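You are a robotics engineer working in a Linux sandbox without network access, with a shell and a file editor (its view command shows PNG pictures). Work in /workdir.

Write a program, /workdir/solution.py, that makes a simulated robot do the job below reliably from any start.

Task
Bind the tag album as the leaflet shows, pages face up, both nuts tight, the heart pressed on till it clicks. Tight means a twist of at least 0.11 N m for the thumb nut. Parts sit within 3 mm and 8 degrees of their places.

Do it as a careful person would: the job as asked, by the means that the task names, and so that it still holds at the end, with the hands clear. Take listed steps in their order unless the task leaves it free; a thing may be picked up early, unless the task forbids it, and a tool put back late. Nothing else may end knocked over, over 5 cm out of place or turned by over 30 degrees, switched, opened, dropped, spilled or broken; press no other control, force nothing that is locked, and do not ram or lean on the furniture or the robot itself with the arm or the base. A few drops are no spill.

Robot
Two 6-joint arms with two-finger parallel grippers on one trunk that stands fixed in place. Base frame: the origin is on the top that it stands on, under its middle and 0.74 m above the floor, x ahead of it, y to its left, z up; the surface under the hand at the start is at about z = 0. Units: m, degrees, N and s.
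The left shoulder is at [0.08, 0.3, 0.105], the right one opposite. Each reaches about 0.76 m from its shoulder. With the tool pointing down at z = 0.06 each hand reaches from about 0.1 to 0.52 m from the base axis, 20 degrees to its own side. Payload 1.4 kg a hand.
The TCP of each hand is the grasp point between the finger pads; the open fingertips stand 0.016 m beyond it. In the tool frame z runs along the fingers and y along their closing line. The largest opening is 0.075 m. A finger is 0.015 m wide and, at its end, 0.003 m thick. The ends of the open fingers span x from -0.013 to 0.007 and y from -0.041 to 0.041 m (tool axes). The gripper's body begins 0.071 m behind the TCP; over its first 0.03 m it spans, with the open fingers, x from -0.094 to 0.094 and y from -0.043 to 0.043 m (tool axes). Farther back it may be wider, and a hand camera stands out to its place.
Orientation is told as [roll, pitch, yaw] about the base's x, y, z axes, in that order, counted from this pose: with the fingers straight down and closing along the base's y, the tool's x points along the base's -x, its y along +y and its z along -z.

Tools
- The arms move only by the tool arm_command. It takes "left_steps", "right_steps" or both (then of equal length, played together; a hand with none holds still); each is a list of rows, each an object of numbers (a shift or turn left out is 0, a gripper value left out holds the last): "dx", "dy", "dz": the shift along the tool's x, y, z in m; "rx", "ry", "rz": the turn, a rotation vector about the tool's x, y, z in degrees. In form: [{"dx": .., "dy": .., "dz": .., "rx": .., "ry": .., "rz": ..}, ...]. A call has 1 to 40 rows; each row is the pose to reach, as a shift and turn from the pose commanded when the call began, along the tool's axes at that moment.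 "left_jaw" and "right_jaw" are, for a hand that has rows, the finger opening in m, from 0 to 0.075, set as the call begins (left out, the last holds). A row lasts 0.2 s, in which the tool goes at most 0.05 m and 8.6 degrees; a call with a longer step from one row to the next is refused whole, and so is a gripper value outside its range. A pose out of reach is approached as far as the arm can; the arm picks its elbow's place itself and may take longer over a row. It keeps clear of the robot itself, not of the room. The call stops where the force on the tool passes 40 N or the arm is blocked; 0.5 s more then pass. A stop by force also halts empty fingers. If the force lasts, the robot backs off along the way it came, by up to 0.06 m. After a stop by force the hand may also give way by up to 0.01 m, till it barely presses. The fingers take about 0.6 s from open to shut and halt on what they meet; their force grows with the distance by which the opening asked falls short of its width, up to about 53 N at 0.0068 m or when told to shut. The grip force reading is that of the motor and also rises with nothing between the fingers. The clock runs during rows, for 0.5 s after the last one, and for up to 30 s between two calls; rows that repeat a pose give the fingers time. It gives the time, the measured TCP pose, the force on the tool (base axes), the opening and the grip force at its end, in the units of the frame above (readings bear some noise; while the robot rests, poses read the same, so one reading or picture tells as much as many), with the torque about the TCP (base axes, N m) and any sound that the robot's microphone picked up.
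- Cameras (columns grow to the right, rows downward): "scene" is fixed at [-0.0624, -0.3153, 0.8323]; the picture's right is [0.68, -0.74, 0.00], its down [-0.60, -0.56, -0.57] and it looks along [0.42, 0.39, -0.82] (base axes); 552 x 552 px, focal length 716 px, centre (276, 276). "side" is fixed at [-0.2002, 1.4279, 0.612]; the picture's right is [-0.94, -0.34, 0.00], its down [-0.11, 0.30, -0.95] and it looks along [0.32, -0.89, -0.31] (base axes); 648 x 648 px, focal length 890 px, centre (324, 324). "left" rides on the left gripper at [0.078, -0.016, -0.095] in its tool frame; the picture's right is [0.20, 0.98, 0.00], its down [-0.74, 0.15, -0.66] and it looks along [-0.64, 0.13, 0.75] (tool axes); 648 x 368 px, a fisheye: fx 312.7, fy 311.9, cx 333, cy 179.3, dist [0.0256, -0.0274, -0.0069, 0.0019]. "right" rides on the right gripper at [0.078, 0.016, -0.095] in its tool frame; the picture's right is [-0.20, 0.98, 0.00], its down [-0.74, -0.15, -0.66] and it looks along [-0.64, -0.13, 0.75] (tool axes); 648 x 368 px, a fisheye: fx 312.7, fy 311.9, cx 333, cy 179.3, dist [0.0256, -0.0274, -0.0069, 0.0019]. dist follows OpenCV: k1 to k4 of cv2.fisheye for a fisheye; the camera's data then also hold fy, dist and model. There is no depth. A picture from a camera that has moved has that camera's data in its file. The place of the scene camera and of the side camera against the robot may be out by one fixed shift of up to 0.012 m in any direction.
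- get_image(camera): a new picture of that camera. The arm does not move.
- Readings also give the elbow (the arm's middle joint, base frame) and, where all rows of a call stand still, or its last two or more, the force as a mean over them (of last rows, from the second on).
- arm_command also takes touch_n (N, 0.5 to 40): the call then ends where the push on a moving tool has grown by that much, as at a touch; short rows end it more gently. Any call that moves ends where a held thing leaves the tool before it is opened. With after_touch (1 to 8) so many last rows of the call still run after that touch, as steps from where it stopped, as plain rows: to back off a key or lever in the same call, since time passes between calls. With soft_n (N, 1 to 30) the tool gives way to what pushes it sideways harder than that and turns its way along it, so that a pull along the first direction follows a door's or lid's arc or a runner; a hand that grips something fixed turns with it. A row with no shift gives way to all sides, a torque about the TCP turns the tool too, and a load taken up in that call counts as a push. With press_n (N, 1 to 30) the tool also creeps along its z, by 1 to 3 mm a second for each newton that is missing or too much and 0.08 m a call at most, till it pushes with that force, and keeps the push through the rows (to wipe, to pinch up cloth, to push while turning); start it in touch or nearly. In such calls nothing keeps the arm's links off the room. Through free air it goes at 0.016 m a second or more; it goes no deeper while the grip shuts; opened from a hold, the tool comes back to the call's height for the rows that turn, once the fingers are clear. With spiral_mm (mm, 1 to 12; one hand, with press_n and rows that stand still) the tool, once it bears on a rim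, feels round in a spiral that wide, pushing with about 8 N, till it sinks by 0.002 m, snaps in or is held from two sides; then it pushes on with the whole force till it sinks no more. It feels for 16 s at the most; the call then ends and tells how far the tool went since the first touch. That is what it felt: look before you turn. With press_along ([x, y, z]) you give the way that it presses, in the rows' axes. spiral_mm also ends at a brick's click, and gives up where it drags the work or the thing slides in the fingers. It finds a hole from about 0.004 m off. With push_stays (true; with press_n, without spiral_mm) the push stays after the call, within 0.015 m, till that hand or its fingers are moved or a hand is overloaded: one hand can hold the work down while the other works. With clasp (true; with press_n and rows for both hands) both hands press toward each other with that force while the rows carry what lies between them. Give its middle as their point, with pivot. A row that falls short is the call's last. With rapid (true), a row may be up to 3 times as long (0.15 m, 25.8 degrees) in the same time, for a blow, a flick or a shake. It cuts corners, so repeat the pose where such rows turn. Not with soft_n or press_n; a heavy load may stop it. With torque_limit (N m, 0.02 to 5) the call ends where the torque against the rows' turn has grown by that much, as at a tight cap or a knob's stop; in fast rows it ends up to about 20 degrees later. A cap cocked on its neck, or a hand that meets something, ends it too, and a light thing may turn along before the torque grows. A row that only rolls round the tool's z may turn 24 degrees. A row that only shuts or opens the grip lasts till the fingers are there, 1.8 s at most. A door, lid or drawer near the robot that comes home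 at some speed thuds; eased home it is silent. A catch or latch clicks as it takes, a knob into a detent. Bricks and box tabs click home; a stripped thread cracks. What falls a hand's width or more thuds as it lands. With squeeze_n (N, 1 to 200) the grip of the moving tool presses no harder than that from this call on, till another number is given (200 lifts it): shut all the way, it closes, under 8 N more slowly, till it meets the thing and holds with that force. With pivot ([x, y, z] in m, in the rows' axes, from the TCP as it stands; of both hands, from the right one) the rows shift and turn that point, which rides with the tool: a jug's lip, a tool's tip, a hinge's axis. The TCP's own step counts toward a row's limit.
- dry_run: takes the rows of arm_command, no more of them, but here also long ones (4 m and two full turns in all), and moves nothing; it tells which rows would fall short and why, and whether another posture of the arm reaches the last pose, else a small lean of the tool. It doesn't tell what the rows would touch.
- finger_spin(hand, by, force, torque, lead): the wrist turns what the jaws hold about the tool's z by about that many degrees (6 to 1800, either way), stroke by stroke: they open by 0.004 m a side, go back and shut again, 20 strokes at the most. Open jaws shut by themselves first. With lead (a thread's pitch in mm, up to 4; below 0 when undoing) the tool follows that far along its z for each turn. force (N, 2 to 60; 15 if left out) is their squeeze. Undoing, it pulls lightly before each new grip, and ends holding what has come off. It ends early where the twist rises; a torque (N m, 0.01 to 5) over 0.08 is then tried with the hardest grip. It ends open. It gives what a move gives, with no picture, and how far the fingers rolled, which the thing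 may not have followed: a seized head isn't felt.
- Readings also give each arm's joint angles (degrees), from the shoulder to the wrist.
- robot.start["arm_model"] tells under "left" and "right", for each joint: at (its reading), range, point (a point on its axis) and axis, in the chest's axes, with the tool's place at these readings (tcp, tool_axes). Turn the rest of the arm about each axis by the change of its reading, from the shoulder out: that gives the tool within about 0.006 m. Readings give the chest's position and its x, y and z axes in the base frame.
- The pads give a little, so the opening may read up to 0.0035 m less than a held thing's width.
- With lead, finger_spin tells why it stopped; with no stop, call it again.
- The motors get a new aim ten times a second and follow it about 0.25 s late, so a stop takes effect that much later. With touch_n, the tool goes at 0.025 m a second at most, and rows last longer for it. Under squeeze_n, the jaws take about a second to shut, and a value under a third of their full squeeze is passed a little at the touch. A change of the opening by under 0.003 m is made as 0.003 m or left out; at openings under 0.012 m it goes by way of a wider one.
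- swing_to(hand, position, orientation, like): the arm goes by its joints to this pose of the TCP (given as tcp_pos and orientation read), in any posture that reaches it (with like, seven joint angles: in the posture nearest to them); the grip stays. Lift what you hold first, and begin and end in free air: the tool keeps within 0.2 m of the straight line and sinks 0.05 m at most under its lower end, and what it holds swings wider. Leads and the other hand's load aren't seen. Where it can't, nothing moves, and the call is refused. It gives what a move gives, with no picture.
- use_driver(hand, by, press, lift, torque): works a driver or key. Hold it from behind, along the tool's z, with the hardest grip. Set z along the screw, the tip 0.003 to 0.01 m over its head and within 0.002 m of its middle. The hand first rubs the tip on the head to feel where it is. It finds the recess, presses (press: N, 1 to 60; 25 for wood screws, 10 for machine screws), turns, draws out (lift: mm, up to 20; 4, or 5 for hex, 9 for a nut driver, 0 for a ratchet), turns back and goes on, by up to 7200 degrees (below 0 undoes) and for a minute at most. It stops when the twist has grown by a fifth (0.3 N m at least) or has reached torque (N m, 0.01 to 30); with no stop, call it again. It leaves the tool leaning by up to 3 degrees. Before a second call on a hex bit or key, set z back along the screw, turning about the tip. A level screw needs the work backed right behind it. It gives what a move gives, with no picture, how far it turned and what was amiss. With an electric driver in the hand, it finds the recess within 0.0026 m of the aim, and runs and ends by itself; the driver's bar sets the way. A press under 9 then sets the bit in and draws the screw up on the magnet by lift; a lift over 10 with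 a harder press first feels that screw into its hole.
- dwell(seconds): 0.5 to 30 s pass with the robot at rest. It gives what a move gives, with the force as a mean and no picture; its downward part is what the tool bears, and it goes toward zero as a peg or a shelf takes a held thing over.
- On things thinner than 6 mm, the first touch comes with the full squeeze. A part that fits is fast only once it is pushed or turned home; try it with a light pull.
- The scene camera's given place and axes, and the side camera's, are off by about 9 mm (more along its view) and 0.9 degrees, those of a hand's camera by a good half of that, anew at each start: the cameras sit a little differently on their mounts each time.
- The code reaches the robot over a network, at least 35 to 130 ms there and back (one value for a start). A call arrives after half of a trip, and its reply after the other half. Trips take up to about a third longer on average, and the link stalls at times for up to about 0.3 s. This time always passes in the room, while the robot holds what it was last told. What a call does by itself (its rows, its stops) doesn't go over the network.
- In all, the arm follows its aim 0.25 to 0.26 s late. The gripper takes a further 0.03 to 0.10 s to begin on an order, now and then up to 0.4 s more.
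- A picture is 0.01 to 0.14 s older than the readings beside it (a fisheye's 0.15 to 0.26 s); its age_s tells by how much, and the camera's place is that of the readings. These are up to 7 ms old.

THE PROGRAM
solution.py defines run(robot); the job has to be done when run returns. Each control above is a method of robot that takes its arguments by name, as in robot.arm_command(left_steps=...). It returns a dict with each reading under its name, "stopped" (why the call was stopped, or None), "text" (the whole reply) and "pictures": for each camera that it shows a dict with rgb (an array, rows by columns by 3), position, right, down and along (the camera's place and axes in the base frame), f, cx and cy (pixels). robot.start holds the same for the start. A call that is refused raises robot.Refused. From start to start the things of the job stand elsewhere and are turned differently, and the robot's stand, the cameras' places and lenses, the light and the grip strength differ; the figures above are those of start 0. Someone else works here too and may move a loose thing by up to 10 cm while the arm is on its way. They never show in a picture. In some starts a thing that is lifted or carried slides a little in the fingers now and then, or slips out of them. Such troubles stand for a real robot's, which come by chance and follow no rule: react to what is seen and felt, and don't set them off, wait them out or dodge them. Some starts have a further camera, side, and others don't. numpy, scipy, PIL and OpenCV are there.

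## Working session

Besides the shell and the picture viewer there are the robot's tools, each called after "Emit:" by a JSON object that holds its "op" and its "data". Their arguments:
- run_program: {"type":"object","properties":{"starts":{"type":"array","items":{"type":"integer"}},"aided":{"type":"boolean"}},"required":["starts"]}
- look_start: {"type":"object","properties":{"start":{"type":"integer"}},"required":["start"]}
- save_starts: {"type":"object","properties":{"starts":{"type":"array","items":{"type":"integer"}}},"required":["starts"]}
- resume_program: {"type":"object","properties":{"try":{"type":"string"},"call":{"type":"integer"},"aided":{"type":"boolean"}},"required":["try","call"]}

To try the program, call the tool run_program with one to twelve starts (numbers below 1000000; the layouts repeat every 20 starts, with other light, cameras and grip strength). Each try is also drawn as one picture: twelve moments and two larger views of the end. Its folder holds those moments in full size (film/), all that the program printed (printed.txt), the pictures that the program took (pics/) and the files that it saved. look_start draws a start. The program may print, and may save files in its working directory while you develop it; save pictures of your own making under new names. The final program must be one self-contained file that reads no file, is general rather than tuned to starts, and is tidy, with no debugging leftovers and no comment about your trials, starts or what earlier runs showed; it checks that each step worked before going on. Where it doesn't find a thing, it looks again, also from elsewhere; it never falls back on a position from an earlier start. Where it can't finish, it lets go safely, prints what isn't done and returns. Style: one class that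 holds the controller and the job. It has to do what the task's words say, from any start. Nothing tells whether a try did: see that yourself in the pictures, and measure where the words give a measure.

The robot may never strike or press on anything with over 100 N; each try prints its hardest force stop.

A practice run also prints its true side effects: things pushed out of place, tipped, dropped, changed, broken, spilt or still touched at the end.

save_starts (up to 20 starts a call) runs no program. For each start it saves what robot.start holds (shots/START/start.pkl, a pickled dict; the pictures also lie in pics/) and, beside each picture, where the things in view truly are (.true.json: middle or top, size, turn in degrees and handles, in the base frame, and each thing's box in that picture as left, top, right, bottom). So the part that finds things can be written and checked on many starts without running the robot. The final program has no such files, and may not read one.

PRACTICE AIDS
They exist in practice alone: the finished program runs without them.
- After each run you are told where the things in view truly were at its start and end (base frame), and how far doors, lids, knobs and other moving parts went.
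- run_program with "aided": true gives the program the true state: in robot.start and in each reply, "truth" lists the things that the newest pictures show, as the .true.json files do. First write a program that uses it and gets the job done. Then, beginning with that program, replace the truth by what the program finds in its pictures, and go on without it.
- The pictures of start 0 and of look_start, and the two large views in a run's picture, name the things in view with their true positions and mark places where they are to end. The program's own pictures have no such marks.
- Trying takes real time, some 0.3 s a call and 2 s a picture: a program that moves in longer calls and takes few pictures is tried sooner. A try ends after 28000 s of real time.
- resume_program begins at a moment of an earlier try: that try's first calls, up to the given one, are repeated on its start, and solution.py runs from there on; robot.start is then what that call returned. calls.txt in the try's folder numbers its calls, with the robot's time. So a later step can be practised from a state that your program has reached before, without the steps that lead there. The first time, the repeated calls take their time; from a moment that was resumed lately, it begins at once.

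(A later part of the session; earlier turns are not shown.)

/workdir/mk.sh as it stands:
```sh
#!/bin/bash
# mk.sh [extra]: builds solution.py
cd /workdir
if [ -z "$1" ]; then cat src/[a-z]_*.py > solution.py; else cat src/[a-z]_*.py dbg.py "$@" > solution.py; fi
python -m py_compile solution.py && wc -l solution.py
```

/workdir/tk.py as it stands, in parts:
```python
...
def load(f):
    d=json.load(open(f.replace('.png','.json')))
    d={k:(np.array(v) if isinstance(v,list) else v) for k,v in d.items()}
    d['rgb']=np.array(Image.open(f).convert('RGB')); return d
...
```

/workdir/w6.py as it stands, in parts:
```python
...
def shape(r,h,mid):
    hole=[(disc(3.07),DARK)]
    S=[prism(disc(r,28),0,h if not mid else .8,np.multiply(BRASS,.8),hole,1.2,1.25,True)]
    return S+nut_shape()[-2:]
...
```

```bash
cd /workdir && cat > lf2.py <<'E'
import json,cv2,numpy as np
tiles=[]
for s in range(20):
    best=None
    for cam in ('scene','side'):
        try: T=json.load(open(f'shots/{s}/000_{cam}.true.json'))
        except Exception: continue
        things=T if isinstance(T,list) else T.get('things',T)
        for t in things:
            if 'leaflet' in json.dumps(t)[:200]:
                b=t['box']; a=(b[2]-b[0])*(b[3]-b[1])
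                if best is None or a>best[0]: best=(a,cam,b)
    im=np.zeros((240,300,3),np.uint8)
    if best:
        _,cam,b=best; I=cv2.imread(f'shots/{s}/000_{cam}.png'); b=[max(0,int(v)) for v in b]
        c=I[b[1]:b[3]+1,b[0]:b[2]+1]; f=min(300/c.shape[1],240/c.shape[0]); c=cv2.resize(c,None,fx=f,fy=f,interpolation=cv2.INTER_CUBIC)
        im[:c.shape[0],:c.shape[1]]=c[:240,:300]
    cv2.putText(im,str(s),(4,20),0,.7,(0,0,255),2); tiles.append(im)
cv2.imwrite('v/leaf.png',np.vstack([np.hstack(tiles[i:i+5]) for i in range(0,20,5)]))
E
python lf2.py || head -c 600 shots/3/000_scene.true.json
```

```text
(no output)
```

View /workdir/v/leaf.png

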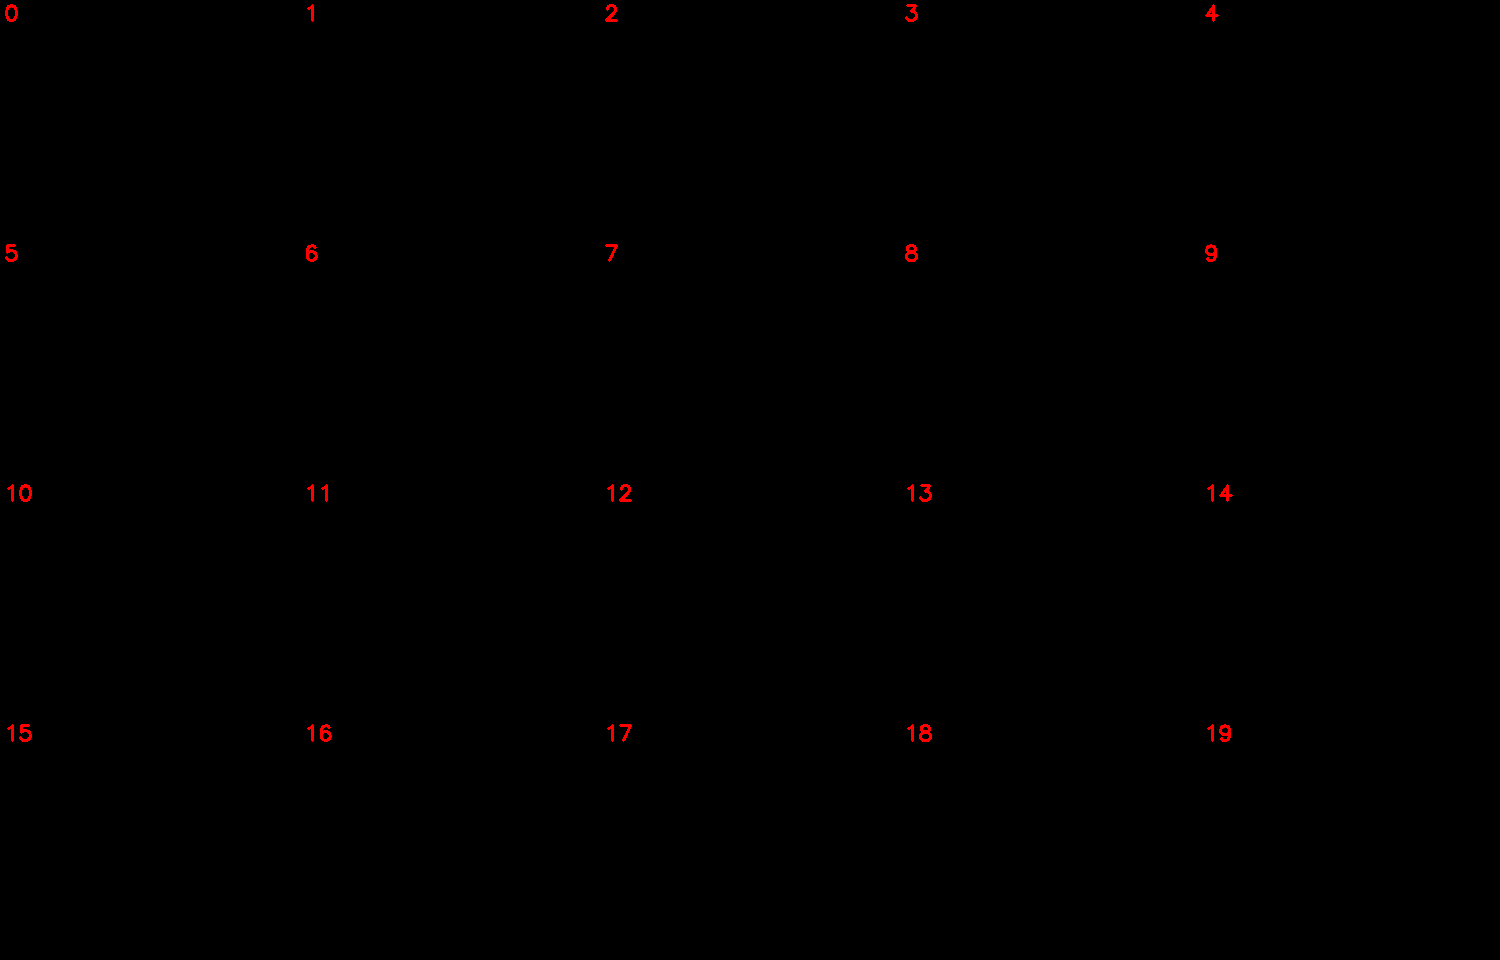

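```bash
cd /workdir && head -c 900 shots/3/000_scene.true.json; echo; grep -l leaflet shots/*/*.true.json | head -5; cat lf.py | head -30
```

```text
# lf.py: re-run locate on the failed looks of runs
from devlib import *
import sys,re,os
tot=ok=0
for d in sorted(glob.glob('runs/0[45]*')):
    run=d[5:]
    if int(run[:3])<int(sys.argv[1]) or not os.path.exists(d+'/debug.txt') or not os.path.exists(d+'/log.pkl'): continue
    ns=[int(x) for x in re.findall(r'cannot make out the kit \[(\d+)\]',open(d+'/debug.txt').read())]
    L=entries(run)
    for e in L:
        if e['ok'] or e['mount'] is None or e['origin'] is None or (e['held'] is not None and e['n'] not in ns): continue
        try: v=getview(run,e)
        except Exception as x: continue
        b=things(e); arm=b.arms[e['arm']=='right']; arm.mount=e['mount']
        arm.held=None if e['held'] is None else b.things[e['held']]; arm.grip=e['grip']
        resting=b.known(arm.held); p0=v.pose
        shift,agree,visible=fit(v,b.known(),resting,v.pose,sigma(3,3,.6,.6),(7,4,2.5,2))
        r=b.locate(arm,v,True); tot+=1; ok+=r
        print(run,e['n'],'step' if e['n'] in ns else 'scan',r,gap(p0@inv(arm.mount),v.pose@inv(arm.mount))[:3].round(1),' '.join('%s:%.0f/%.0f'%([t is r for t in b.things].index(True),a,w) for r,a,w in zip(resting,agree,visible) if w>2.5))
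print(ok,tot)head: cannot open 'shots/3/000_scene.true.json' for reading: No such file or directory
grep: shots/*/*.true.json: No such file or directory
```

```bash
cd /workdir && sed -i 's#shots/{s}/000#shots/{s}/pics/000#g' lf2.py && head -c 500 shots/3/pics/000_scene.true.json; python lf2.py
```

```text
{"time_s": 0.0, "things": [{"name": "spine strip", "centre": [0.257, -0.045, 0.021], "size": [0.112, 0.016, 0.004], "yaw": 0.0, "tilt": 0, "foot_top_z": [0.019, 0.023], "box": [279, 326, 347, 384]}, {"name": "album page", "centre": [0.327, 0.27, 0.022], "size": [0.112, 0.056, 0.007], "yaw": -90.0, "tilt": 0, "foot_top_z": [0.019, 0.025], "box": [171, 163, 243, 223]}, {"name": "spine strip", "centre": [0.257, -0.091, 0.021], "size": [0.112, 0.016, 0.004], "yaw": 0.0, "tilt": 0, "foot_top_z": [0.0
```

View /workdir/v/leaf.png

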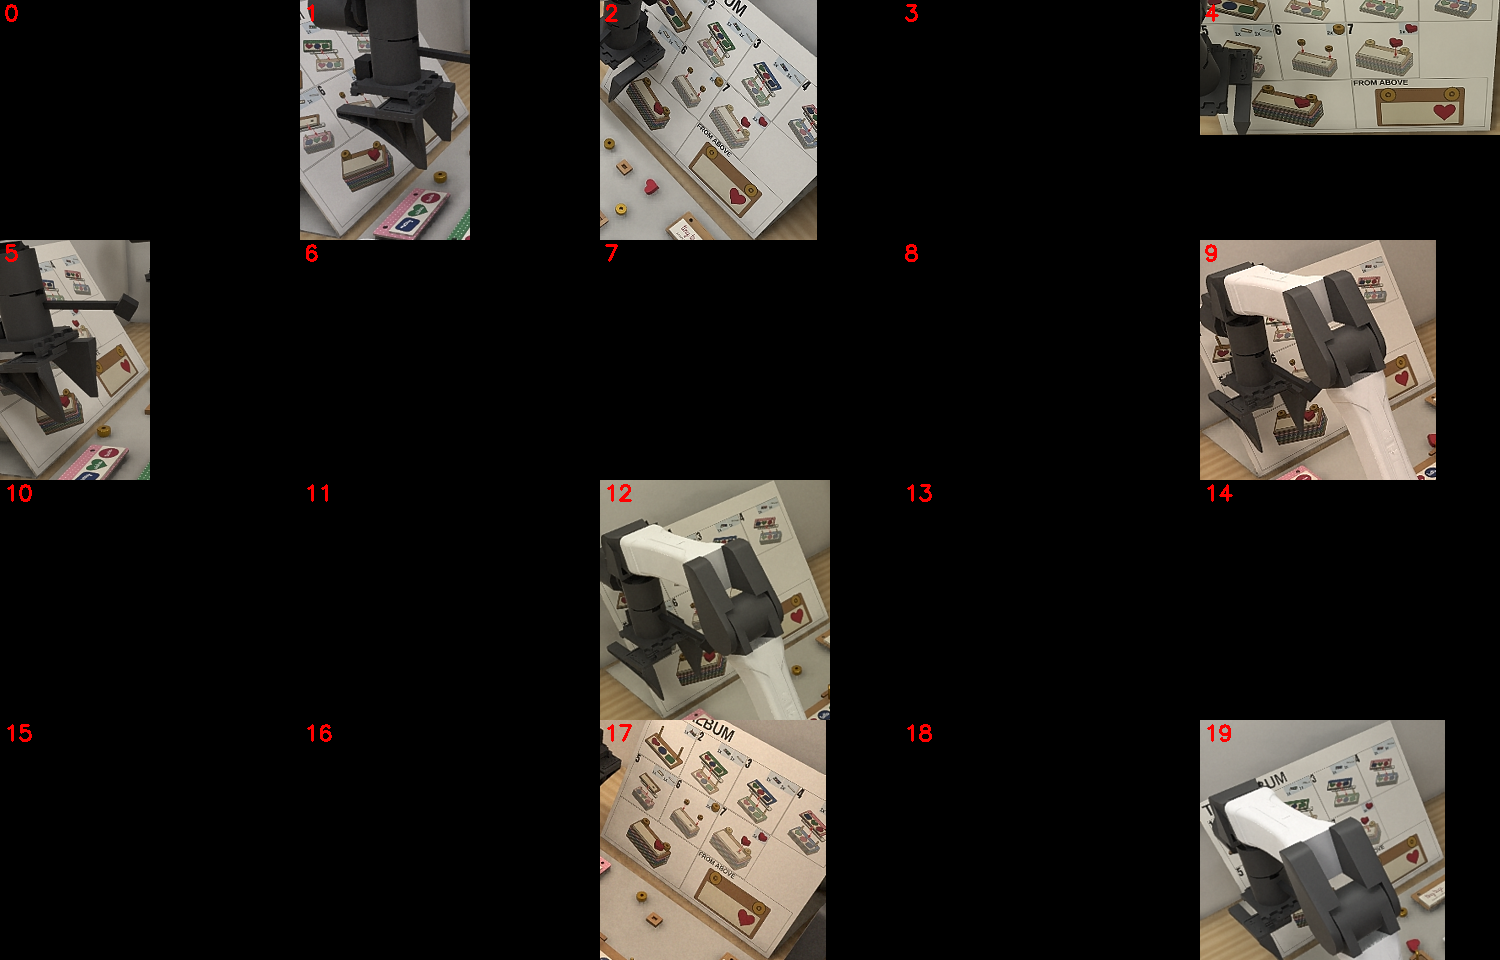

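```bash
cd /workdir && ./mk.sh && grep -n "open(\|pickle\|imwrite\|truth" solution.py
```

```text
1867 solution.py
679:# How far the truth may lie from the readings: by offsets of the joints, of the
```

Emit:
{"op": "run_program", "data": {"starts": [88,89,90,91,92,93,94,95,96,97,98,99]}}

```text
start 88: the program ran to its end; ended at 1590 s after 643 calls; force stops 0; side effects: none; picture: runs/061_start88/film.png
truly, at the start (base frame, m): spine strip middle [0.257, -0.095, 0.021], turned 0.0 degrees; album page middle [0.327, 0.22, 0.022], turned -90.0 degrees; spine strip middle [0.257, -0.141, 0.021], turned 0.0 degrees; album page middle [0.227, 0.22, 0.022], turned -90.0 degrees; spine strip middle [0.257, -0.187, 0.021], turned 0.0 degrees; album page middle [0.422, 0.22, 0.022], turned -90.0 degrees; spine strip middle [0.257, -0.233, 0.021], turned 0.0 degrees; album front cover middle [0.417, -0.175, 0.023], turned -90.0 degrees; thumb nut middle [0.397, -0.006, 0.017], turned -129.0 degrees; thumb nut middle [0.433, -0.08, 0.017], turned -164.0 degrees; heart brad middle [0.454, -0.033, 0.018], turned -125.0 degrees; folded teal t-shirt middle [0.282, -0.384, 0.03], turned -89.0 degrees; yellow t-shirt middle [0.314, 0.433, 0.037], its own corners (two of the hem, then the upper outer ends) [[0.328, 0.384, 0.005], [0.268, 0.402, 0.006], [0.227, 0.431, 0.005], [0.327, 0.468, 0.006]], the middle of its top edge [0.268, 0.415, 0.051], 18% lying open; folded teal t-shirt middle [0.288, -0.379, 0.01], turned -91.0 degrees; t-shirt basket middle [0.302, 0.43, 0.033], turned 0.0 degrees; album kit board middle [0.322, 0.02, 0.01], turned -90.0 degrees
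truly, at the end (base frame, m): spine strip middle [0.306, 0.02, 0.015], turned 90.0 degrees; album page middle [0.288, 0.02, 0.021], turned -90.0 degrees; spine strip middle [0.306, 0.02, 0.022], turned 90.0 degrees; album page middle [0.288, 0.02, 0.028], turned -90.0 degrees; spine strip middle [0.306, 0.02, 0.029], turned 89.0 degrees; album page middle [0.287, 0.02, 0.035], turned -90.0 degrees; spine strip middle [0.306, 0.02, 0.036], turned 90.0 degrees; album front cover middle [0.287, 0.021, 0.043], turned -91.0 degrees; thumb nut middle [0.306, -0.02, 0.047], turned -103.0 degrees; thumb nut middle [0.306, 0.06, 0.047], turned -126.0 degrees; heart brad middle [0.279, -0.01, 0.049], turned -91.0 degrees; folded teal t-shirt middle [0.282, -0.384, 0.03], turned -89.0 degrees; yellow t-shirt middle [0.314, 0.433, 0.037], its own corners (two of the hem, then the upper outer ends) [[0.328, 0.384, 0.005], [0.268, 0.402, 0.006], [0.227, 0.431, 0.005], [0.327, 0.468, 0.006]], the middle of its top edge [0.268, 0.415, 0.051], 18% lying open; t-shirt basket middle [0.302, 0.43, 0.033], turned 0.0 degrees; folded teal t-shirt middle [0.288, -0.379, 0.01], turned -91.0 degrees; red tape gun middle [0.111, 0.72, 0.029], turned 0.0 degrees
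Setback: the right arm was stopped: stopped in row 12 (right hand): the held thing left the tool; the commanded pose is now the measured one.
Setback: the thumb nut is not where it was seen.
The album is bound.

start 89: the program ran to its end; ended at 1377 s after 628 calls; force stops 0; side effects: none; picture: runs/061_start89/film.png
truly, at the start (base frame, m): spine strip middle [0.207, 0.005, 0.021], turned 0.0 degrees; album page middle [0.277, 0.32, 0.022], turned -90.0 degrees; spine strip middle [0.207, -0.041, 0.021], turned 0.0 degrees; album page middle [0.177, 0.32, 0.022], turned -90.0 degrees; spine strip middle [0.207, -0.087, 0.021], turned 0.0 degrees; album page middle [0.372, 0.32, 0.022], turned -90.0 degrees; spine strip middle [0.207, -0.133, 0.021], turned 0.0 degrees; album front cover middle [0.367, -0.075, 0.023], turned -90.0 degrees; thumb nut middle [0.403, 0.134, 0.017], turned -44.0 degrees; thumb nut middle [0.296, -0.005, 0.017], turned 125.0 degrees; heart brad middle [0.292, 0.057, 0.018], turned 112.0 degrees; folded teal t-shirt middle [0.232, -0.284, 0.03], turned -89.0 degrees; folded teal t-shirt middle [0.238, -0.279, 0.01], turned -91.0 degrees; album leaflet middle [0.539, 0.113, 0.133], turned -90.0 degrees; album kit board middle [0.272, 0.12, 0.01], turned -90.0 degrees; album back cover middle [0.237, 0.12, 0.029], turned -90.0 degrees
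truly, at the end (base frame, m): spine strip middle [0.257, 0.12, 0.015], turned -90.0 degrees; album page middle [0.237, 0.12, 0.021], turned -90.0 degrees; spine strip middle [0.257, 0.119, 0.022], turned -90.0 degrees; album page middle [0.238, 0.119, 0.028], turned -90.0 degrees; spine strip middle [0.256, 0.12, 0.029], turned 90.0 degrees; album page middle [0.238, 0.119, 0.035], turned -90.0 degrees; spine strip middle [0.256, 0.119, 0.036], turned 90.0 degrees; album front cover middle [0.238, 0.119, 0.043], turned -90.0 degrees; thumb nut middle [0.257, 0.159, 0.047], turned -32.0 degrees; thumb nut middle [0.257, 0.079, 0.047], turned 159.0 degrees; heart brad middle [0.23, 0.088, 0.049], turned -92.0 degrees; folded teal t-shirt middle [0.232, -0.284, 0.03], turned -89.0 degrees; folded teal t-shirt middle [0.238, -0.279, 0.01], turned -91.0 degrees; yellow t-shirt middle [0.264, 0.533, 0.037], its own corners (two of the hem, then the upper outer ends) [[0.278, 0.484, 0.005], [0.218, 0.502, 0.006], [0.177, 0.531, 0.005], [0.277, 0.568, 0.006]], the middle of its top edge [0.218, 0.515, 0.051], 18% lying open; t-shirt basket middle [0.252, 0.53, 0.033], turned 0.0 degrees; album back cover middle [0.238, 0.119, 0.029], turned -90.0 degrees
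The album is bound.

start 90: the program ran to its end; ended at 1305 s after 499 calls; force stops 0; side effects: none; picture: runs/061_start90/film.png
truly, at the start (base frame, m): spine strip middle [0.257, -0.095, 0.021], turned 0.0 degrees; album page middle [0.327, 0.22, 0.022], turned -90.0 degrees; spine strip middle [0.257, -0.141, 0.021], turned 0.0 degrees; album page middle [0.227, 0.22, 0.022], turned -90.0 degrees; spine strip middle [0.257, -0.187, 0.021], turned 0.0 degrees; album page middle [0.422, 0.22, 0.022], turned -90.0 degrees; spine strip middle [0.257, -0.233, 0.021], turned 0.0 degrees; album front cover middle [0.417, -0.175, 0.023], turned -90.0 degrees; thumb nut middle [0.463, 0.06, 0.017], turned -21.0 degrees; thumb nut middle [0.383, -0.026, 0.017], turned 140.0 degrees; heart brad middle [0.403, 0.083, 0.018], turned 135.0 degrees; folded teal t-shirt middle [0.282, -0.384, 0.03], turned -89.0 degrees; yellow t-shirt middle [0.314, 0.433, 0.037], its own corners (two of the hem, then the upper outer ends) [[0.328, 0.384, 0.005], [0.268, 0.402, 0.006], [0.227, 0.431, 0.005], [0.327, 0.468, 0.006]], the middle of its top edge [0.268, 0.415, 0.051], 18% lying open; folded teal t-shirt middle [0.288, -0.379, 0.01], turned -91.0 degrees; t-shirt basket middle [0.302, 0.43, 0.033], turned 0.0 degrees; album kit board middle [0.322, 0.02, 0.01], turned -90.0 degrees
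truly, at the end (base frame, m): spine strip middle [0.305, 0.02, 0.015], turned 90.0 degrees; album page middle [0.286, 0.019, 0.021], turned -90.0 degrees; spine strip middle [0.306, 0.02, 0.022], turned 90.0 degrees; album page middle [0.287, 0.02, 0.028], turned -90.0 degrees; spine strip middle [0.305, 0.019, 0.029], turned 90.0 degrees; album page middle [0.287, 0.019, 0.035], turned -90.0 degrees; spine strip middle [0.306, 0.019, 0.036], turned 90.0 degrees; album front cover middle [0.287, 0.019, 0.043], turned -90.0 degrees; thumb nut middle [0.306, -0.02, 0.047], turned -30.0 degrees; thumb nut middle [0.306, 0.06, 0.047], turned 159.0 degrees; heart brad middle [0.278, -0.012, 0.049], turned -89.0 degrees; folded teal t-shirt middle [0.282, -0.384, 0.03], turned -89.0 degrees; yellow t-shirt middle [0.314, 0.433, 0.037], its own corners (two of the hem, then the upper outer ends) [[0.328, 0.384, 0.005], [0.268, 0.402, 0.006], [0.227, 0.431, 0.005], [0.327, 0.468, 0.006]], the middle of its top edge [0.268, 0.415, 0.051], 18% lying open; t-shirt basket middle [0.302, 0.43, 0.033], turned 0.0 degrees; folded teal t-shirt middle [0.288, -0.379, 0.01], turned -91.0 degrees; album back cover middle [0.287, 0.02, 0.029], turned -90.0 degrees
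The album is bound.

start 91: the program ran to its end; ended at 1418 s after 584 calls; force stops 0; side effects: none; picture: runs/061_start91/film.png
truly, at the start (base frame, m): spine strip middle [0.307, 0.005, 0.021], turned 0.0 degrees; album page middle [0.377, 0.32, 0.022], turned -90.0 degrees; spine strip middle [0.307, -0.041, 0.021], turned 0.0 degrees; album page middle [0.277, 0.32, 0.022], turned -90.0 degrees; spine strip middle [0.307, -0.087, 0.021], turned 0.0 degrees; album page middle [0.472, 0.32, 0.022], turned -90.0 degrees; spine strip middle [0.307, -0.133, 0.021], turned 0.0 degrees; album front cover middle [0.467, -0.075, 0.023], turned -90.0 degrees; thumb nut middle [0.418, 0.219, 0.017], turned -30.0 degrees; thumb nut middle [0.506, 0.045, 0.017], turned -68.0 degrees; heart brad middle [0.406, -0.055, 0.018], turned -150.0 degrees; folded teal t-shirt middle [0.332, -0.284, 0.03], turned -89.0 degrees; folded teal t-shirt middle [0.338, -0.279, 0.01], turned -91.0 degrees; album kit board middle [0.372, 0.12, 0.01], turned -90.0 degrees; album back cover middle [0.337, 0.12, 0.029], turned -90.0 degrees; yellow t-shirt middle [0.364, 0.533, 0.037], its own corners (two of the hem, then the upper outer ends) [[0.378, 0.484, 0.005], [0.318, 0.502, 0.006], [0.277, 0.531, 0.005], [0.377, 0.568, 0.006]], the middle of its top edge [0.318, 0.515, 0.051], 18% lying open
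truly, at the end (base frame, m): spine strip middle [0.357, 0.12, 0.015], turned -90.0 degrees; album page middle [0.337, 0.12, 0.021], turned -90.0 degrees; spine strip middle [0.356, 0.12, 0.022], turned -90.0 degrees; album page middle [0.338, 0.121, 0.028], turned -91.0 degrees; spine strip middle [0.356, 0.12, 0.029], turned -91.0 degrees; album page middle [0.337, 0.121, 0.035], turned -91.0 degrees; spine strip middle [0.356, 0.12, 0.036], turned -91.0 degrees; album front cover middle [0.337, 0.121, 0.043], turned -91.0 degrees; thumb nut middle [0.356, 0.16, 0.047], turned -5.0 degrees; thumb nut middle [0.356, 0.08, 0.047], turned -31.0 degrees; heart brad middle [0.329, 0.09, 0.049], turned -90.0 degrees; folded teal t-shirt middle [0.332, -0.284, 0.03], turned -89.0 degrees; folded teal t-shirt middle [0.338, -0.279, 0.01], turned -91.0 degrees; yellow t-shirt middle [0.364, 0.533, 0.037], its own corners (two of the hem, then the upper outer ends) [[0.378, 0.484, 0.005], [0.318, 0.502, 0.006], [0.277, 0.531, 0.005], [0.377, 0.568, 0.006]], the middle of its top edge [0.318, 0.515, 0.051], 18% lying open; t-shirt basket middle [0.352, 0.53, 0.033], turned 0.0 degrees; album back cover middle [0.337, 0.12, 0.029], turned -91.0 degrees
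The album is bound.

start 92: the program ran to its end; ended at 1258 s after 530 calls; force stops 0; side effects: none; picture: runs/061_start92/film.png
truly, at the start (base frame, m): spine strip middle [0.207, 0.005, 0.021], turned 0.0 degrees; album page middle [0.277, 0.32, 0.022], turned -90.0 degrees; spine strip middle [0.207, -0.041, 0.021], turned 0.0 degrees; album page middle [0.177, 0.32, 0.022], turned -90.0 degrees; spine strip middle [0.207, -0.087, 0.021], turned 0.0 degrees; album page middle [0.372, 0.32, 0.022], turned -90.0 degrees; spine strip middle [0.207, -0.133, 0.021], turned 0.0 degrees; album front cover middle [0.367, -0.075, 0.023], turned -90.0 degrees; thumb nut middle [0.354, 0.07, 0.017], turned -90.0 degrees; thumb nut middle [0.307, -0.028, 0.017], turned -145.0 degrees; heart brad middle [0.284, 0.221, 0.018], turned -177.0 degrees; folded teal t-shirt middle [0.232, -0.284, 0.03], turned -89.0 degrees; folded teal t-shirt middle [0.238, -0.279, 0.01], turned -91.0 degrees; album leaflet middle [0.536, 0.104, 0.133], turned -90.0 degrees; album kit board middle [0.272, 0.12, 0.01], turned -90.0 degrees; album back cover middle [0.237, 0.12, 0.029], turned -90.0 degrees
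truly, at the end (base frame, m): spine strip middle [0.256, 0.12, 0.015], turned -90.0 degrees; album page middle [0.237, 0.12, 0.021], turned -90.0 degrees; spine strip middle [0.256, 0.12, 0.022], turned -90.0 degrees; album page middle [0.237, 0.119, 0.028], turned -90.0 degrees; spine strip middle [0.256, 0.119, 0.029], turned -90.0 degrees; album page middle [0.237, 0.119, 0.035], turned -90.0 degrees; spine strip middle [0.256, 0.12, 0.036], turned 90.0 degrees; album front cover middle [0.237, 0.12, 0.043], turned -90.0 degrees; thumb nut middle [0.256, 0.16, 0.047], turned -80.0 degrees; thumb nut middle [0.256, 0.08, 0.047], turned -118.0 degrees; heart brad middle [0.229, 0.089, 0.049], turned -91.0 degrees; folded teal t-shirt middle [0.232, -0.284, 0.03], turned -89.0 degrees; folded teal t-shirt middle [0.238, -0.279, 0.01], turned -91.0 degrees; yellow t-shirt middle [0.264, 0.533, 0.037], its own corners (two of the hem, then the upper outer ends) [[0.278, 0.484, 0.005], [0.218, 0.502, 0.006], [0.177, 0.531, 0.005], [0.277, 0.568, 0.006]], the middle of its top edge [0.218, 0.515, 0.051], 18% lying open; t-shirt basket middle [0.252, 0.53, 0.033], turned 0.0 degrees; album back cover middle [0.237, 0.12, 0.029], turned -90.0 degrees
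The album is bound.

start 93: the program ran to its end; ended at 1320 s after 526 calls; force stops 0; side effects: none; picture: runs/061_start93/film.png
truly, at the start (base frame, m): spine strip middle [0.257, -0.045, 0.021], turned 0.0 degrees; album page middle [0.327, 0.27, 0.022], turned -90.0 degrees; spine strip middle [0.257, -0.091, 0.021], turned 0.0 degrees; album page middle [0.227, 0.27, 0.022], turned -90.0 degrees; spine strip middle [0.257, -0.137, 0.021], turned 0.0 degrees; album page middle [0.422, 0.27, 0.022], turned -90.0 degrees; spine strip middle [0.257, -0.183, 0.021], turned 0.0 degrees; album front cover middle [0.417, -0.125, 0.023], turned -90.0 degrees; thumb nut middle [0.345, -0.084, 0.017], turned -150.0 degrees; thumb nut middle [0.423, 0.1, 0.017], turned 111.0 degrees; heart brad middle [0.383, 0.087, 0.018], turned -80.0 degrees; folded teal t-shirt middle [0.282, -0.334, 0.03], turned -89.0 degrees; folded teal t-shirt middle [0.288, -0.329, 0.01], turned -91.0 degrees; yellow t-shirt middle [0.314, 0.483, 0.037], its own corners (two of the hem, then the upper outer ends) [[0.328, 0.434, 0.005], [0.268, 0.452, 0.006], [0.227, 0.481, 0.005], [0.327, 0.518, 0.006]], the middle of its top edge [0.268, 0.465, 0.051], 18% lying open; t-shirt basket middle [0.302, 0.48, 0.033], turned 0.0 degrees; album kit board middle [0.322, 0.07, 0.01], turned -90.0 degrees
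truly, at the end (base frame, m): spine strip middle [0.307, 0.07, 0.015], turned -91.0 degrees; album page middle [0.287, 0.07, 0.021], turned -91.0 degrees; spine strip middle [0.306, 0.07, 0.022], turned -90.0 degrees; album page middle [0.288, 0.07, 0.028], turned -90.0 degrees; spine strip middle [0.306, 0.07, 0.029], turned 90.0 degrees; album page middle [0.287, 0.07, 0.035], turned -90.0 degrees; spine strip middle [0.306, 0.069, 0.036], turned 90.0 degrees; album front cover middle [0.287, 0.069, 0.043], turned -91.0 degrees; thumb nut middle [0.306, 0.03, 0.047], turned -139.0 degrees; thumb nut middle [0.306, 0.11, 0.047], turned 124.0 degrees; heart brad middle [0.279, 0.039, 0.049], turned -90.0 degrees; folded teal t-shirt middle [0.282, -0.334, 0.03], turned -89.0 degrees; yellow t-shirt middle [0.314, 0.483, 0.037], its own corners (two of the hem, then the upper outer ends) [[0.328, 0.434, 0.005], [0.268, 0.452, 0.006], [0.227, 0.481, 0.005], [0.327, 0.518, 0.006]], the middle of its top edge [0.268, 0.465, 0.051], 18% lying open; folded teal t-shirt middle [0.288, -0.329, 0.01], turned -91.0 degrees; t-shirt basket middle [0.302, 0.48, 0.033], turned 0.0 degrees; album back cover middle [0.287, 0.07, 0.029], turned -90.0 degrees
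The album is bound.

start 94: the program ran to its end; ended at 1513 s after 610 calls; force stops 0; side effects: none; picture: runs/061_start94/film.png
truly, at the start (base frame, m): spine strip middle [0.307, 0.005, 0.021], turned 0.0 degrees; album page middle [0.377, 0.32, 0.022], turned -90.0 degrees; spine strip middle [0.307, -0.041, 0.021], turned 0.0 degrees; album page middle [0.277, 0.32, 0.022], turned -90.0 degrees; spine strip middle [0.307, -0.087, 0.021], turned 0.0 degrees; album page middle [0.472, 0.32, 0.022], turned -90.0 degrees; spine strip middle [0.307, -0.133, 0.021], turned 0.0 degrees; album front cover middle [0.467, -0.075, 0.023], turned -90.0 degrees; thumb nut middle [0.39, 0.096, 0.017], turned 5.0 degrees; thumb nut middle [0.511, 0.111, 0.017], turned 96.0 degrees; heart brad middle [0.449, 0.064, 0.018], turned 70.0 degrees; folded teal t-shirt middle [0.332, -0.284, 0.03], turned -89.0 degrees; folded teal t-shirt middle [0.338, -0.279, 0.01], turned -91.0 degrees; album kit board middle [0.372, 0.12, 0.01], turned -90.0 degrees; album back cover middle [0.337, 0.12, 0.029], turned -90.0 degrees; yellow t-shirt middle [0.364, 0.533, 0.037], its own corners (two of the hem, then the upper outer ends) [[0.378, 0.484, 0.005], [0.318, 0.502, 0.006], [0.277, 0.531, 0.005], [0.377, 0.568, 0.006]], the middle of its top edge [0.318, 0.515, 0.051], 18% lying open
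truly, at the end (base frame, m): spine strip middle [0.356, 0.12, 0.015], turned -90.0 degrees; album page middle [0.337, 0.12, 0.021], turned -90.0 degrees; spine strip middle [0.356, 0.12, 0.022], turned -90.0 degrees; album page middle [0.337, 0.119, 0.028], turned -90.0 degrees; spine strip middle [0.356, 0.119, 0.029], turned -90.0 degrees; album page middle [0.337, 0.119, 0.035], turned -90.0 degrees; spine strip middle [0.356, 0.119, 0.036], turned -90.0 degrees; album front cover middle [0.337, 0.12, 0.043], turned -90.0 degrees; thumb nut middle [0.356, 0.16, 0.047], turned -60.0 degrees; thumb nut middle [0.356, 0.08, 0.047], turned -103.0 degrees; heart brad middle [0.329, 0.089, 0.049], turned -90.0 degrees; folded teal t-shirt middle [0.332, -0.284, 0.03], turned -89.0 degrees; folded teal t-shirt middle [0.338, -0.279, 0.01], turned -91.0 degrees; yellow t-shirt middle [0.364, 0.533, 0.037], its own corners (two of the hem, then the upper outer ends) [[0.378, 0.484, 0.005], [0.318, 0.502, 0.006], [0.277, 0.531, 0.005], [0.377, 0.568, 0.006]], the middle of its top edge [0.318, 0.515, 0.051], 18% lying open; t-shirt basket middle [0.352, 0.53, 0.033], turned 0.0 degrees; album back cover middle [0.337, 0.12, 0.029], turned -90.0 degrees
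Setback: the thumb nut is not where it was seen.
The album is bound.

start 95: the program ran to its end; ended at 1407 s after 565 calls; force stops 0; side effects: none; picture: runs/061_start95/film.png
truly, at the start (base frame, m): spine strip middle [0.257, -0.145, 0.021], turned 0.0 degrees; album page middle [0.327, 0.17, 0.022], turned -90.0 degrees; spine strip middle [0.257, -0.191, 0.021], turned 0.0 degrees; album page middle [0.227, 0.17, 0.022], turned -90.0 degrees; spine strip middle [0.257, -0.237, 0.021], turned 0.0 degrees; album page middle [0.422, 0.17, 0.022], turned -90.0 degrees; spine strip middle [0.257, -0.283, 0.021], turned 0.0 degrees; album front cover middle [0.417, -0.225, 0.023], turned -90.0 degrees; thumb nut middle [0.47, -0.176, 0.017], turned -83.0 degrees; thumb nut middle [0.308, 0.07, 0.017], turned 51.0 degrees; heart brad middle [0.396, 0.016, 0.018], turned -144.0 degrees; yellow t-shirt middle [0.314, 0.383, 0.037], its own corners (two of the hem, then the upper outer ends) [[0.328, 0.334, 0.005], [0.268, 0.352, 0.006], [0.227, 0.381, 0.005], [0.327, 0.418, 0.006]], the middle of its top edge [0.268, 0.365, 0.051], 18% lying open; t-shirt basket middle [0.302, 0.38, 0.033], turned 0.0 degrees; folded teal t-shirt middle [0.282, -0.434, 0.03], turned -89.0 degrees; folded teal t-shirt middle [0.288, -0.429, 0.01], turned -91.0 degrees; album kit board middle [0.322, -0.03, 0.01], turned -90.0 degrees
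truly, at the end (base frame, m): spine strip middle [0.306, -0.03, 0.015], turned 90.0 degrees; album page middle [0.287, -0.03, 0.021], turned -90.0 degrees; spine strip middle [0.306, -0.03, 0.022], turned 90.0 degrees; album page middle [0.287, -0.029, 0.028], turned -90.0 degrees; spine strip middle [0.306, -0.029, 0.029], turned 90.0 degrees; album page middle [0.287, -0.029, 0.035], turned -90.0 degrees; spine strip middle [0.307, -0.029, 0.036], turned 90.0 degrees; album front cover middle [0.287, -0.029, 0.043], turned -90.0 degrees; thumb nut middle [0.306, -0.07, 0.047], turned -17.0 degrees; thumb nut middle [0.306, 0.01, 0.047], turned 82.0 degrees; heart brad middle [0.279, -0.06, 0.049], turned -85.0 degrees; yellow t-shirt middle [0.314, 0.383, 0.037], its own corners (two of the hem, then the upper outer ends) [[0.328, 0.334, 0.005], [0.268, 0.352, 0.006], [0.227, 0.381, 0.005], [0.327, 0.418, 0.006]], the middle of its top edge [0.268, 0.365, 0.051], 18% lying open; folded teal t-shirt middle [0.282, -0.434, 0.03], turned -89.0 degrees; t-shirt basket middle [0.302, 0.38, 0.033], turned 0.0 degrees; folded teal t-shirt middle [0.288, -0.429, 0.01], turned -91.0 degrees; album back cover middle [0.287, -0.03, 0.029], turned -90.0 degrees
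The album is bound.

start 96: the program ran to its end; ended at 1321 s after 536 calls; force stops 0; side effects: none; picture: runs/061_start96/film.png
truly, at the start (base frame, m): spine strip middle [0.257, -0.045, 0.021], turned 0.0 degrees; album page middle [0.327, 0.27, 0.022], turned -90.0 degrees; spine strip middle [0.257, -0.091, 0.021], turned 0.0 degrees; album page middle [0.227, 0.27, 0.022], turned -90.0 degrees; spine strip middle [0.257, -0.137, 0.021], turned 0.0 degrees; album page middle [0.422, 0.27, 0.022], turned -90.0 degrees; spine strip middle [0.257, -0.183, 0.021], turned 0.0 degrees; album front cover middle [0.417, -0.125, 0.023], turned -90.0 degrees; thumb nut middle [0.343, 0.125, 0.017], turned 48.0 degrees; thumb nut middle [0.462, 0.009, 0.017], turned 92.0 degrees; heart brad middle [0.423, 0.116, 0.018], turned -5.0 degrees; folded teal t-shirt middle [0.282, -0.334, 0.03], turned -89.0 degrees; folded teal t-shirt middle [0.288, -0.329, 0.01], turned -91.0 degrees; yellow t-shirt middle [0.314, 0.483, 0.037], its own corners (two of the hem, then the upper outer ends) [[0.328, 0.434, 0.005], [0.268, 0.452, 0.006], [0.227, 0.481, 0.005], [0.327, 0.518, 0.006]], the middle of its top edge [0.268, 0.465, 0.051], 18% lying open; t-shirt basket middle [0.302, 0.48, 0.033], turned 0.0 degrees; album kit board middle [0.322, 0.07, 0.01], turned -90.0 degrees
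truly, at the end (base frame, m): album page middle [0.287, 0.07, 0.021], turned -90.0 degrees; spine strip middle [0.306, 0.069, 0.022], turned -90.0 degrees; album page middle [0.288, 0.069, 0.028], turned -90.0 degrees; spine strip middle [0.306, 0.069, 0.029], turned -90.0 degrees; album page middle [0.287, 0.069, 0.035], turned -90.0 degrees; spine strip middle [0.306, 0.069, 0.036], turned 90.0 degrees; album front cover middle [0.287, 0.069, 0.043], turned -90.0 degrees; thumb nut middle [0.306, 0.11, 0.047], turned -35.0 degrees; thumb nut middle [0.306, 0.03, 0.047], turned 108.0 degrees; heart brad middle [0.279, 0.038, 0.049], turned -89.0 degrees; folded teal t-shirt middle [0.282, -0.334, 0.03], turned -89.0 degrees; yellow t-shirt middle [0.314, 0.483, 0.037], its own corners (two of the hem, then the upper outer ends) [[0.328, 0.434, 0.005], [0.268, 0.452, 0.006], [0.227, 0.481, 0.005], [0.327, 0.518, 0.006]], the middle of its top edge [0.268, 0.465, 0.051], 18% lying open; folded teal t-shirt middle [0.288, -0.329, 0.01], turned -91.0 degrees; t-shirt basket middle [0.302, 0.48, 0.033], turned 0.0 degrees; album back cover middle [0.287, 0.07, 0.029], turned -90.0 degrees; album kit board middle [0.322, 0.07, 0.01], turned -90.0 degrees
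The album is bound.

start 97: the program ran to its end; ended at 1375 s after 562 calls; force stops 0; side effects: none; picture: runs/061_start97/film.png
truly, at the start (base frame, m): spine strip middle [0.207, -0.095, 0.021], turned 0.0 degrees; album page middle [0.277, 0.22, 0.022], turned -90.0 degrees; spine strip middle [0.207, -0.141, 0.021], turned 0.0 degrees; album page middle [0.177, 0.22, 0.022], turned -90.0 degrees; spine strip middle [0.207, -0.187, 0.021], turned 0.0 degrees; album page middle [0.372, 0.22, 0.022], turned -90.0 degrees; spine strip middle [0.207, -0.233, 0.021], turned 0.0 degrees; album front cover middle [0.367, -0.175, 0.023], turned -90.0 degrees; thumb nut middle [0.274, 0.124, 0.017], turned 45.0 degrees; thumb nut middle [0.384, 0.071, 0.017], turned -171.0 degrees; heart brad middle [0.297, -0.179, 0.018], turned -84.0 degrees; yellow t-shirt middle [0.264, 0.433, 0.037], its own corners (two of the hem, then the upper outer ends) [[0.278, 0.384, 0.005], [0.218, 0.402, 0.006], [0.177, 0.431, 0.005], [0.277, 0.468, 0.006]], the middle of its top edge [0.218, 0.415, 0.051], 18% lying open; folded teal t-shirt middle [0.232, -0.384, 0.03], turned -89.0 degrees; folded teal t-shirt middle [0.238, -0.379, 0.01], turned -91.0 degrees; t-shirt basket middle [0.252, 0.43, 0.033], turned 0.0 degrees; album leaflet middle [0.543, 0.033, 0.133], turned -91.0 degrees
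truly, at the end (base frame, m): spine strip middle [0.256, 0.02, 0.015], turned 90.0 degrees; album page middle [0.237, 0.02, 0.021], turned -91.0 degrees; spine strip middle [0.256, 0.02, 0.022], turned 90.0 degrees; album page middle [0.237, 0.021, 0.028], turned -91.0 degrees; spine strip middle [0.256, 0.021, 0.029], turned 89.0 degrees; album page middle [0.237, 0.021, 0.035], turned -91.0 degrees; spine strip middle [0.256, 0.02, 0.036], turned 89.0 degrees; album front cover middle [0.237, 0.021, 0.043], turned -91.0 degrees; thumb nut middle [0.256, -0.02, 0.047], turned 58.0 degrees; thumb nut middle [0.256, 0.06, 0.047], turned 172.0 degrees; heart brad middle [0.228, -0.01, 0.049], turned -90.0 degrees; yellow t-shirt middle [0.264, 0.433, 0.037], its own corners (two of the hem, then the upper outer ends) [[0.278, 0.384, 0.005], [0.218, 0.402, 0.006], [0.177, 0.431, 0.005], [0.277, 0.468, 0.006]], the middle of its top edge [0.218, 0.415, 0.051], 18% lying open; folded teal t-shirt middle [0.232, -0.384, 0.03], turned -89.0 degrees; t-shirt basket middle [0.252, 0.43, 0.033], turned 0.0 degrees; folded teal t-shirt middle [0.238, -0.379, 0.01], turned -91.0 degrees; album back cover middle [0.237, 0.02, 0.029], turned -90.0 degrees
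The album is bound.

start 98: the program ran to its end; ended at 1368 s after 554 calls; force stops 0; side effects: none; picture: runs/061_start98/film.png
truly, at the start (base frame, m): spine strip middle [0.257, -0.095, 0.021], turned 0.0 degrees; album page middle [0.327, 0.22, 0.022], turned -90.0 degrees; spine strip middle [0.257, -0.141, 0.021], turned 0.0 degrees; album page middle [0.227, 0.22, 0.022], turned -90.0 degrees; spine strip middle [0.257, -0.187, 0.021], turned 0.0 degrees; album page middle [0.422, 0.22, 0.022], turned -90.0 degrees; spine strip middle [0.257, -0.233, 0.021], turned 0.0 degrees; album front cover middle [0.417, -0.175, 0.023], turned -90.0 degrees; thumb nut middle [0.384, 0.045, 0.017], turned -135.0 degrees; thumb nut middle [0.45, -0.021, 0.017], turned 137.0 degrees; heart brad middle [0.331, 0.129, 0.018], turned -146.0 degrees; folded teal t-shirt middle [0.282, -0.384, 0.03], turned -89.0 degrees; yellow t-shirt middle [0.314, 0.433, 0.037], its own corners (two of the hem, then the upper outer ends) [[0.328, 0.384, 0.005], [0.268, 0.402, 0.006], [0.227, 0.431, 0.005], [0.327, 0.468, 0.006]], the middle of its top edge [0.268, 0.415, 0.051], 18% lying open; folded teal t-shirt middle [0.288, -0.379, 0.01], turned -91.0 degrees; t-shirt basket middle [0.302, 0.43, 0.033], turned 0.0 degrees; album kit board middle [0.322, 0.02, 0.01], turned -90.0 degrees
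truly, at the end (base frame, m): spine strip middle [0.306, 0.02, 0.015], turned 90.0 degrees; album page middle [0.287, 0.02, 0.021], turned -90.0 degrees; spine strip middle [0.306, 0.02, 0.022], turned 90.0 degrees; album page middle [0.287, 0.021, 0.028], turned -90.0 degrees; spine strip middle [0.306, 0.021, 0.029], turned 90.0 degrees; album page middle [0.287, 0.021, 0.035], turned -90.0 degrees; spine strip middle [0.306, 0.02, 0.036], turned 90.0 degrees; album front cover middle [0.287, 0.021, 0.043], turned -90.0 degrees; thumb nut middle [0.306, 0.06, 0.047], turned -136.0 degrees; thumb nut middle [0.306, -0.02, 0.047], turned -14.0 degrees; heart brad middle [0.279, -0.01, 0.049], turned -90.0 degrees; folded teal t-shirt middle [0.282, -0.384, 0.03], turned -89.0 degrees; yellow t-shirt middle [0.314, 0.433, 0.037], its own corners (two of the hem, then the upper outer ends) [[0.328, 0.384, 0.005], [0.268, 0.402, 0.006], [0.227, 0.431, 0.005], [0.327, 0.468, 0.006]], the middle of its top edge [0.268, 0.415, 0.051], 18% lying open; folded teal t-shirt middle [0.288, -0.379, 0.01], turned -91.0 degrees; t-shirt basket middle [0.302, 0.43, 0.033], turned 0.0 degrees; album back cover middle [0.287, 0.02, 0.029], turned -90.0 degrees
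The album is bound.

start 99: the program ran to its end; ended at 1325 s after 551 calls; force stops 0; side effects: none; picture: runs/061_start99/film.png
truly, at the start (base frame, m): spine strip middle [0.257, 0.055, 0.021], turned 0.0 degrees; album page middle [0.327, 0.37, 0.022], turned -90.0 degrees; spine strip middle [0.257, 0.009, 0.021], turned 0.0 degrees; album page middle [0.227, 0.37, 0.022], turned -90.0 degrees; spine strip middle [0.257, -0.037, 0.021], turned 0.0 degrees; album page middle [0.422, 0.37, 0.022], turned -90.0 degrees; spine strip middle [0.257, -0.083, 0.021], turned 0.0 degrees; album front cover middle [0.417, -0.025, 0.023], turned -90.0 degrees; thumb nut middle [0.422, 0.07, 0.017], turned -108.0 degrees; thumb nut middle [0.318, 0.252, 0.017], turned -173.0 degrees; heart brad middle [0.343, 0.113, 0.018], turned 123.0 degrees; folded teal t-shirt middle [0.282, -0.234, 0.03], turned -89.0 degrees; folded teal t-shirt middle [0.288, -0.229, 0.01], turned -91.0 degrees; album kit board middle [0.322, 0.17, 0.01], turned -90.0 degrees; album back cover middle [0.287, 0.17, 0.029], turned -90.0 degrees; album leaflet middle [0.593, 0.098, 0.133], turned -89.0 degrees
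truly, at the end (base frame, m): spine strip middle [0.307, 0.17, 0.015], turned -90.0 degrees; album page middle [0.288, 0.169, 0.021], turned -90.0 degrees; spine strip middle [0.307, 0.169, 0.022], turned -90.0 degrees; album page middle [0.287, 0.169, 0.028], turned -90.0 degrees; spine strip middle [0.307, 0.169, 0.029], turned -90.0 degrees; album page middle [0.287, 0.169, 0.035], turned -90.0 degrees; spine strip middle [0.306, 0.169, 0.036], turned -91.0 degrees; album front cover middle [0.287, 0.17, 0.043], turned -91.0 degrees; thumb nut middle [0.306, 0.21, 0.047], turned -84.0 degrees; thumb nut middle [0.306, 0.13, 0.047], turned 11.0 degrees; heart brad middle [0.279, 0.139, 0.049], turned -91.0 degrees; folded teal t-shirt middle [0.282, -0.234, 0.03], turned -89.0 degrees; folded teal t-shirt middle [0.288, -0.229, 0.01], turned -91.0 degrees; yellow t-shirt middle [0.314, 0.583, 0.037], its own corners (two of the hem, then the upper outer ends) [[0.328, 0.534, 0.005], [0.268, 0.552, 0.006], [0.227, 0.581, 0.005], [0.327, 0.618, 0.006]], the middle of its top edge [0.268, 0.565, 0.051], 18% lying open; t-shirt basket middle [0.302, 0.58, 0.033], turned 0.0 degrees; album back cover middle [0.287, 0.17, 0.029], turned -90.0 degrees
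The album is bound.
```

```bash
cd /workdir && cp solution.py final_v11.py && tail -45 runs/061_start95/calls.txt | cut -c1-150; ls runs/061_start95/pics | tail -8
```

```text
521 1280.0 s arm_command
522 1281.1 s arm_command
523 1282.5 s arm_command
524 1287.5 s arm_command
525 1287.6 s get_image
526 1292.2 s arm_command
527 1300.9 s arm_command
528 1303.5 s arm_command
529 1309.9 s arm_command
530 1310.0 s get_image
531 1318.0 s arm_command
532 1318.1 s dry_run
533 1318.2 s dry_run
534 1325.8 s arm_command
535 1325.9 s get_image
536 1330.6 s arm_command
537 1330.7 s get_image
538 1333.8 s arm_command
539 1338.0 s arm_command
540 1338.1 s get_image
541 1344.4 s arm_command
542 1344.5 s get_image
543 1348.5 s arm_command
544 1348.6 s get_image
545 1352.2 s arm_command
546 1352.3 s get_image
547 1356.0 s arm_command
548 1356.0 s get_image
549 1360.9 s arm_command
550 1361.0 s get_image
551 1362.4 s arm_command
552 1365.6 s arm_command
553 1368.8 s arm_command
554 1371.9 s arm_command
555 1375.2 s arm_command
556 1378.3 s arm_command
557 1381.5 s arm_command
558 1384.7 s arm_command
559 1387.9 s arm_command
560 1391.1 s arm_command
561 1393.9 s arm_command
562 1395.5 s arm_command
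563 1399.9 s arm_command
564 1400.0 s get_image
565 1406.8 s arm_command
601_right.json
601_right.png
603_right.json
603_right.png
605_right.json
605_right.png
620_right.json
620_right.png
```

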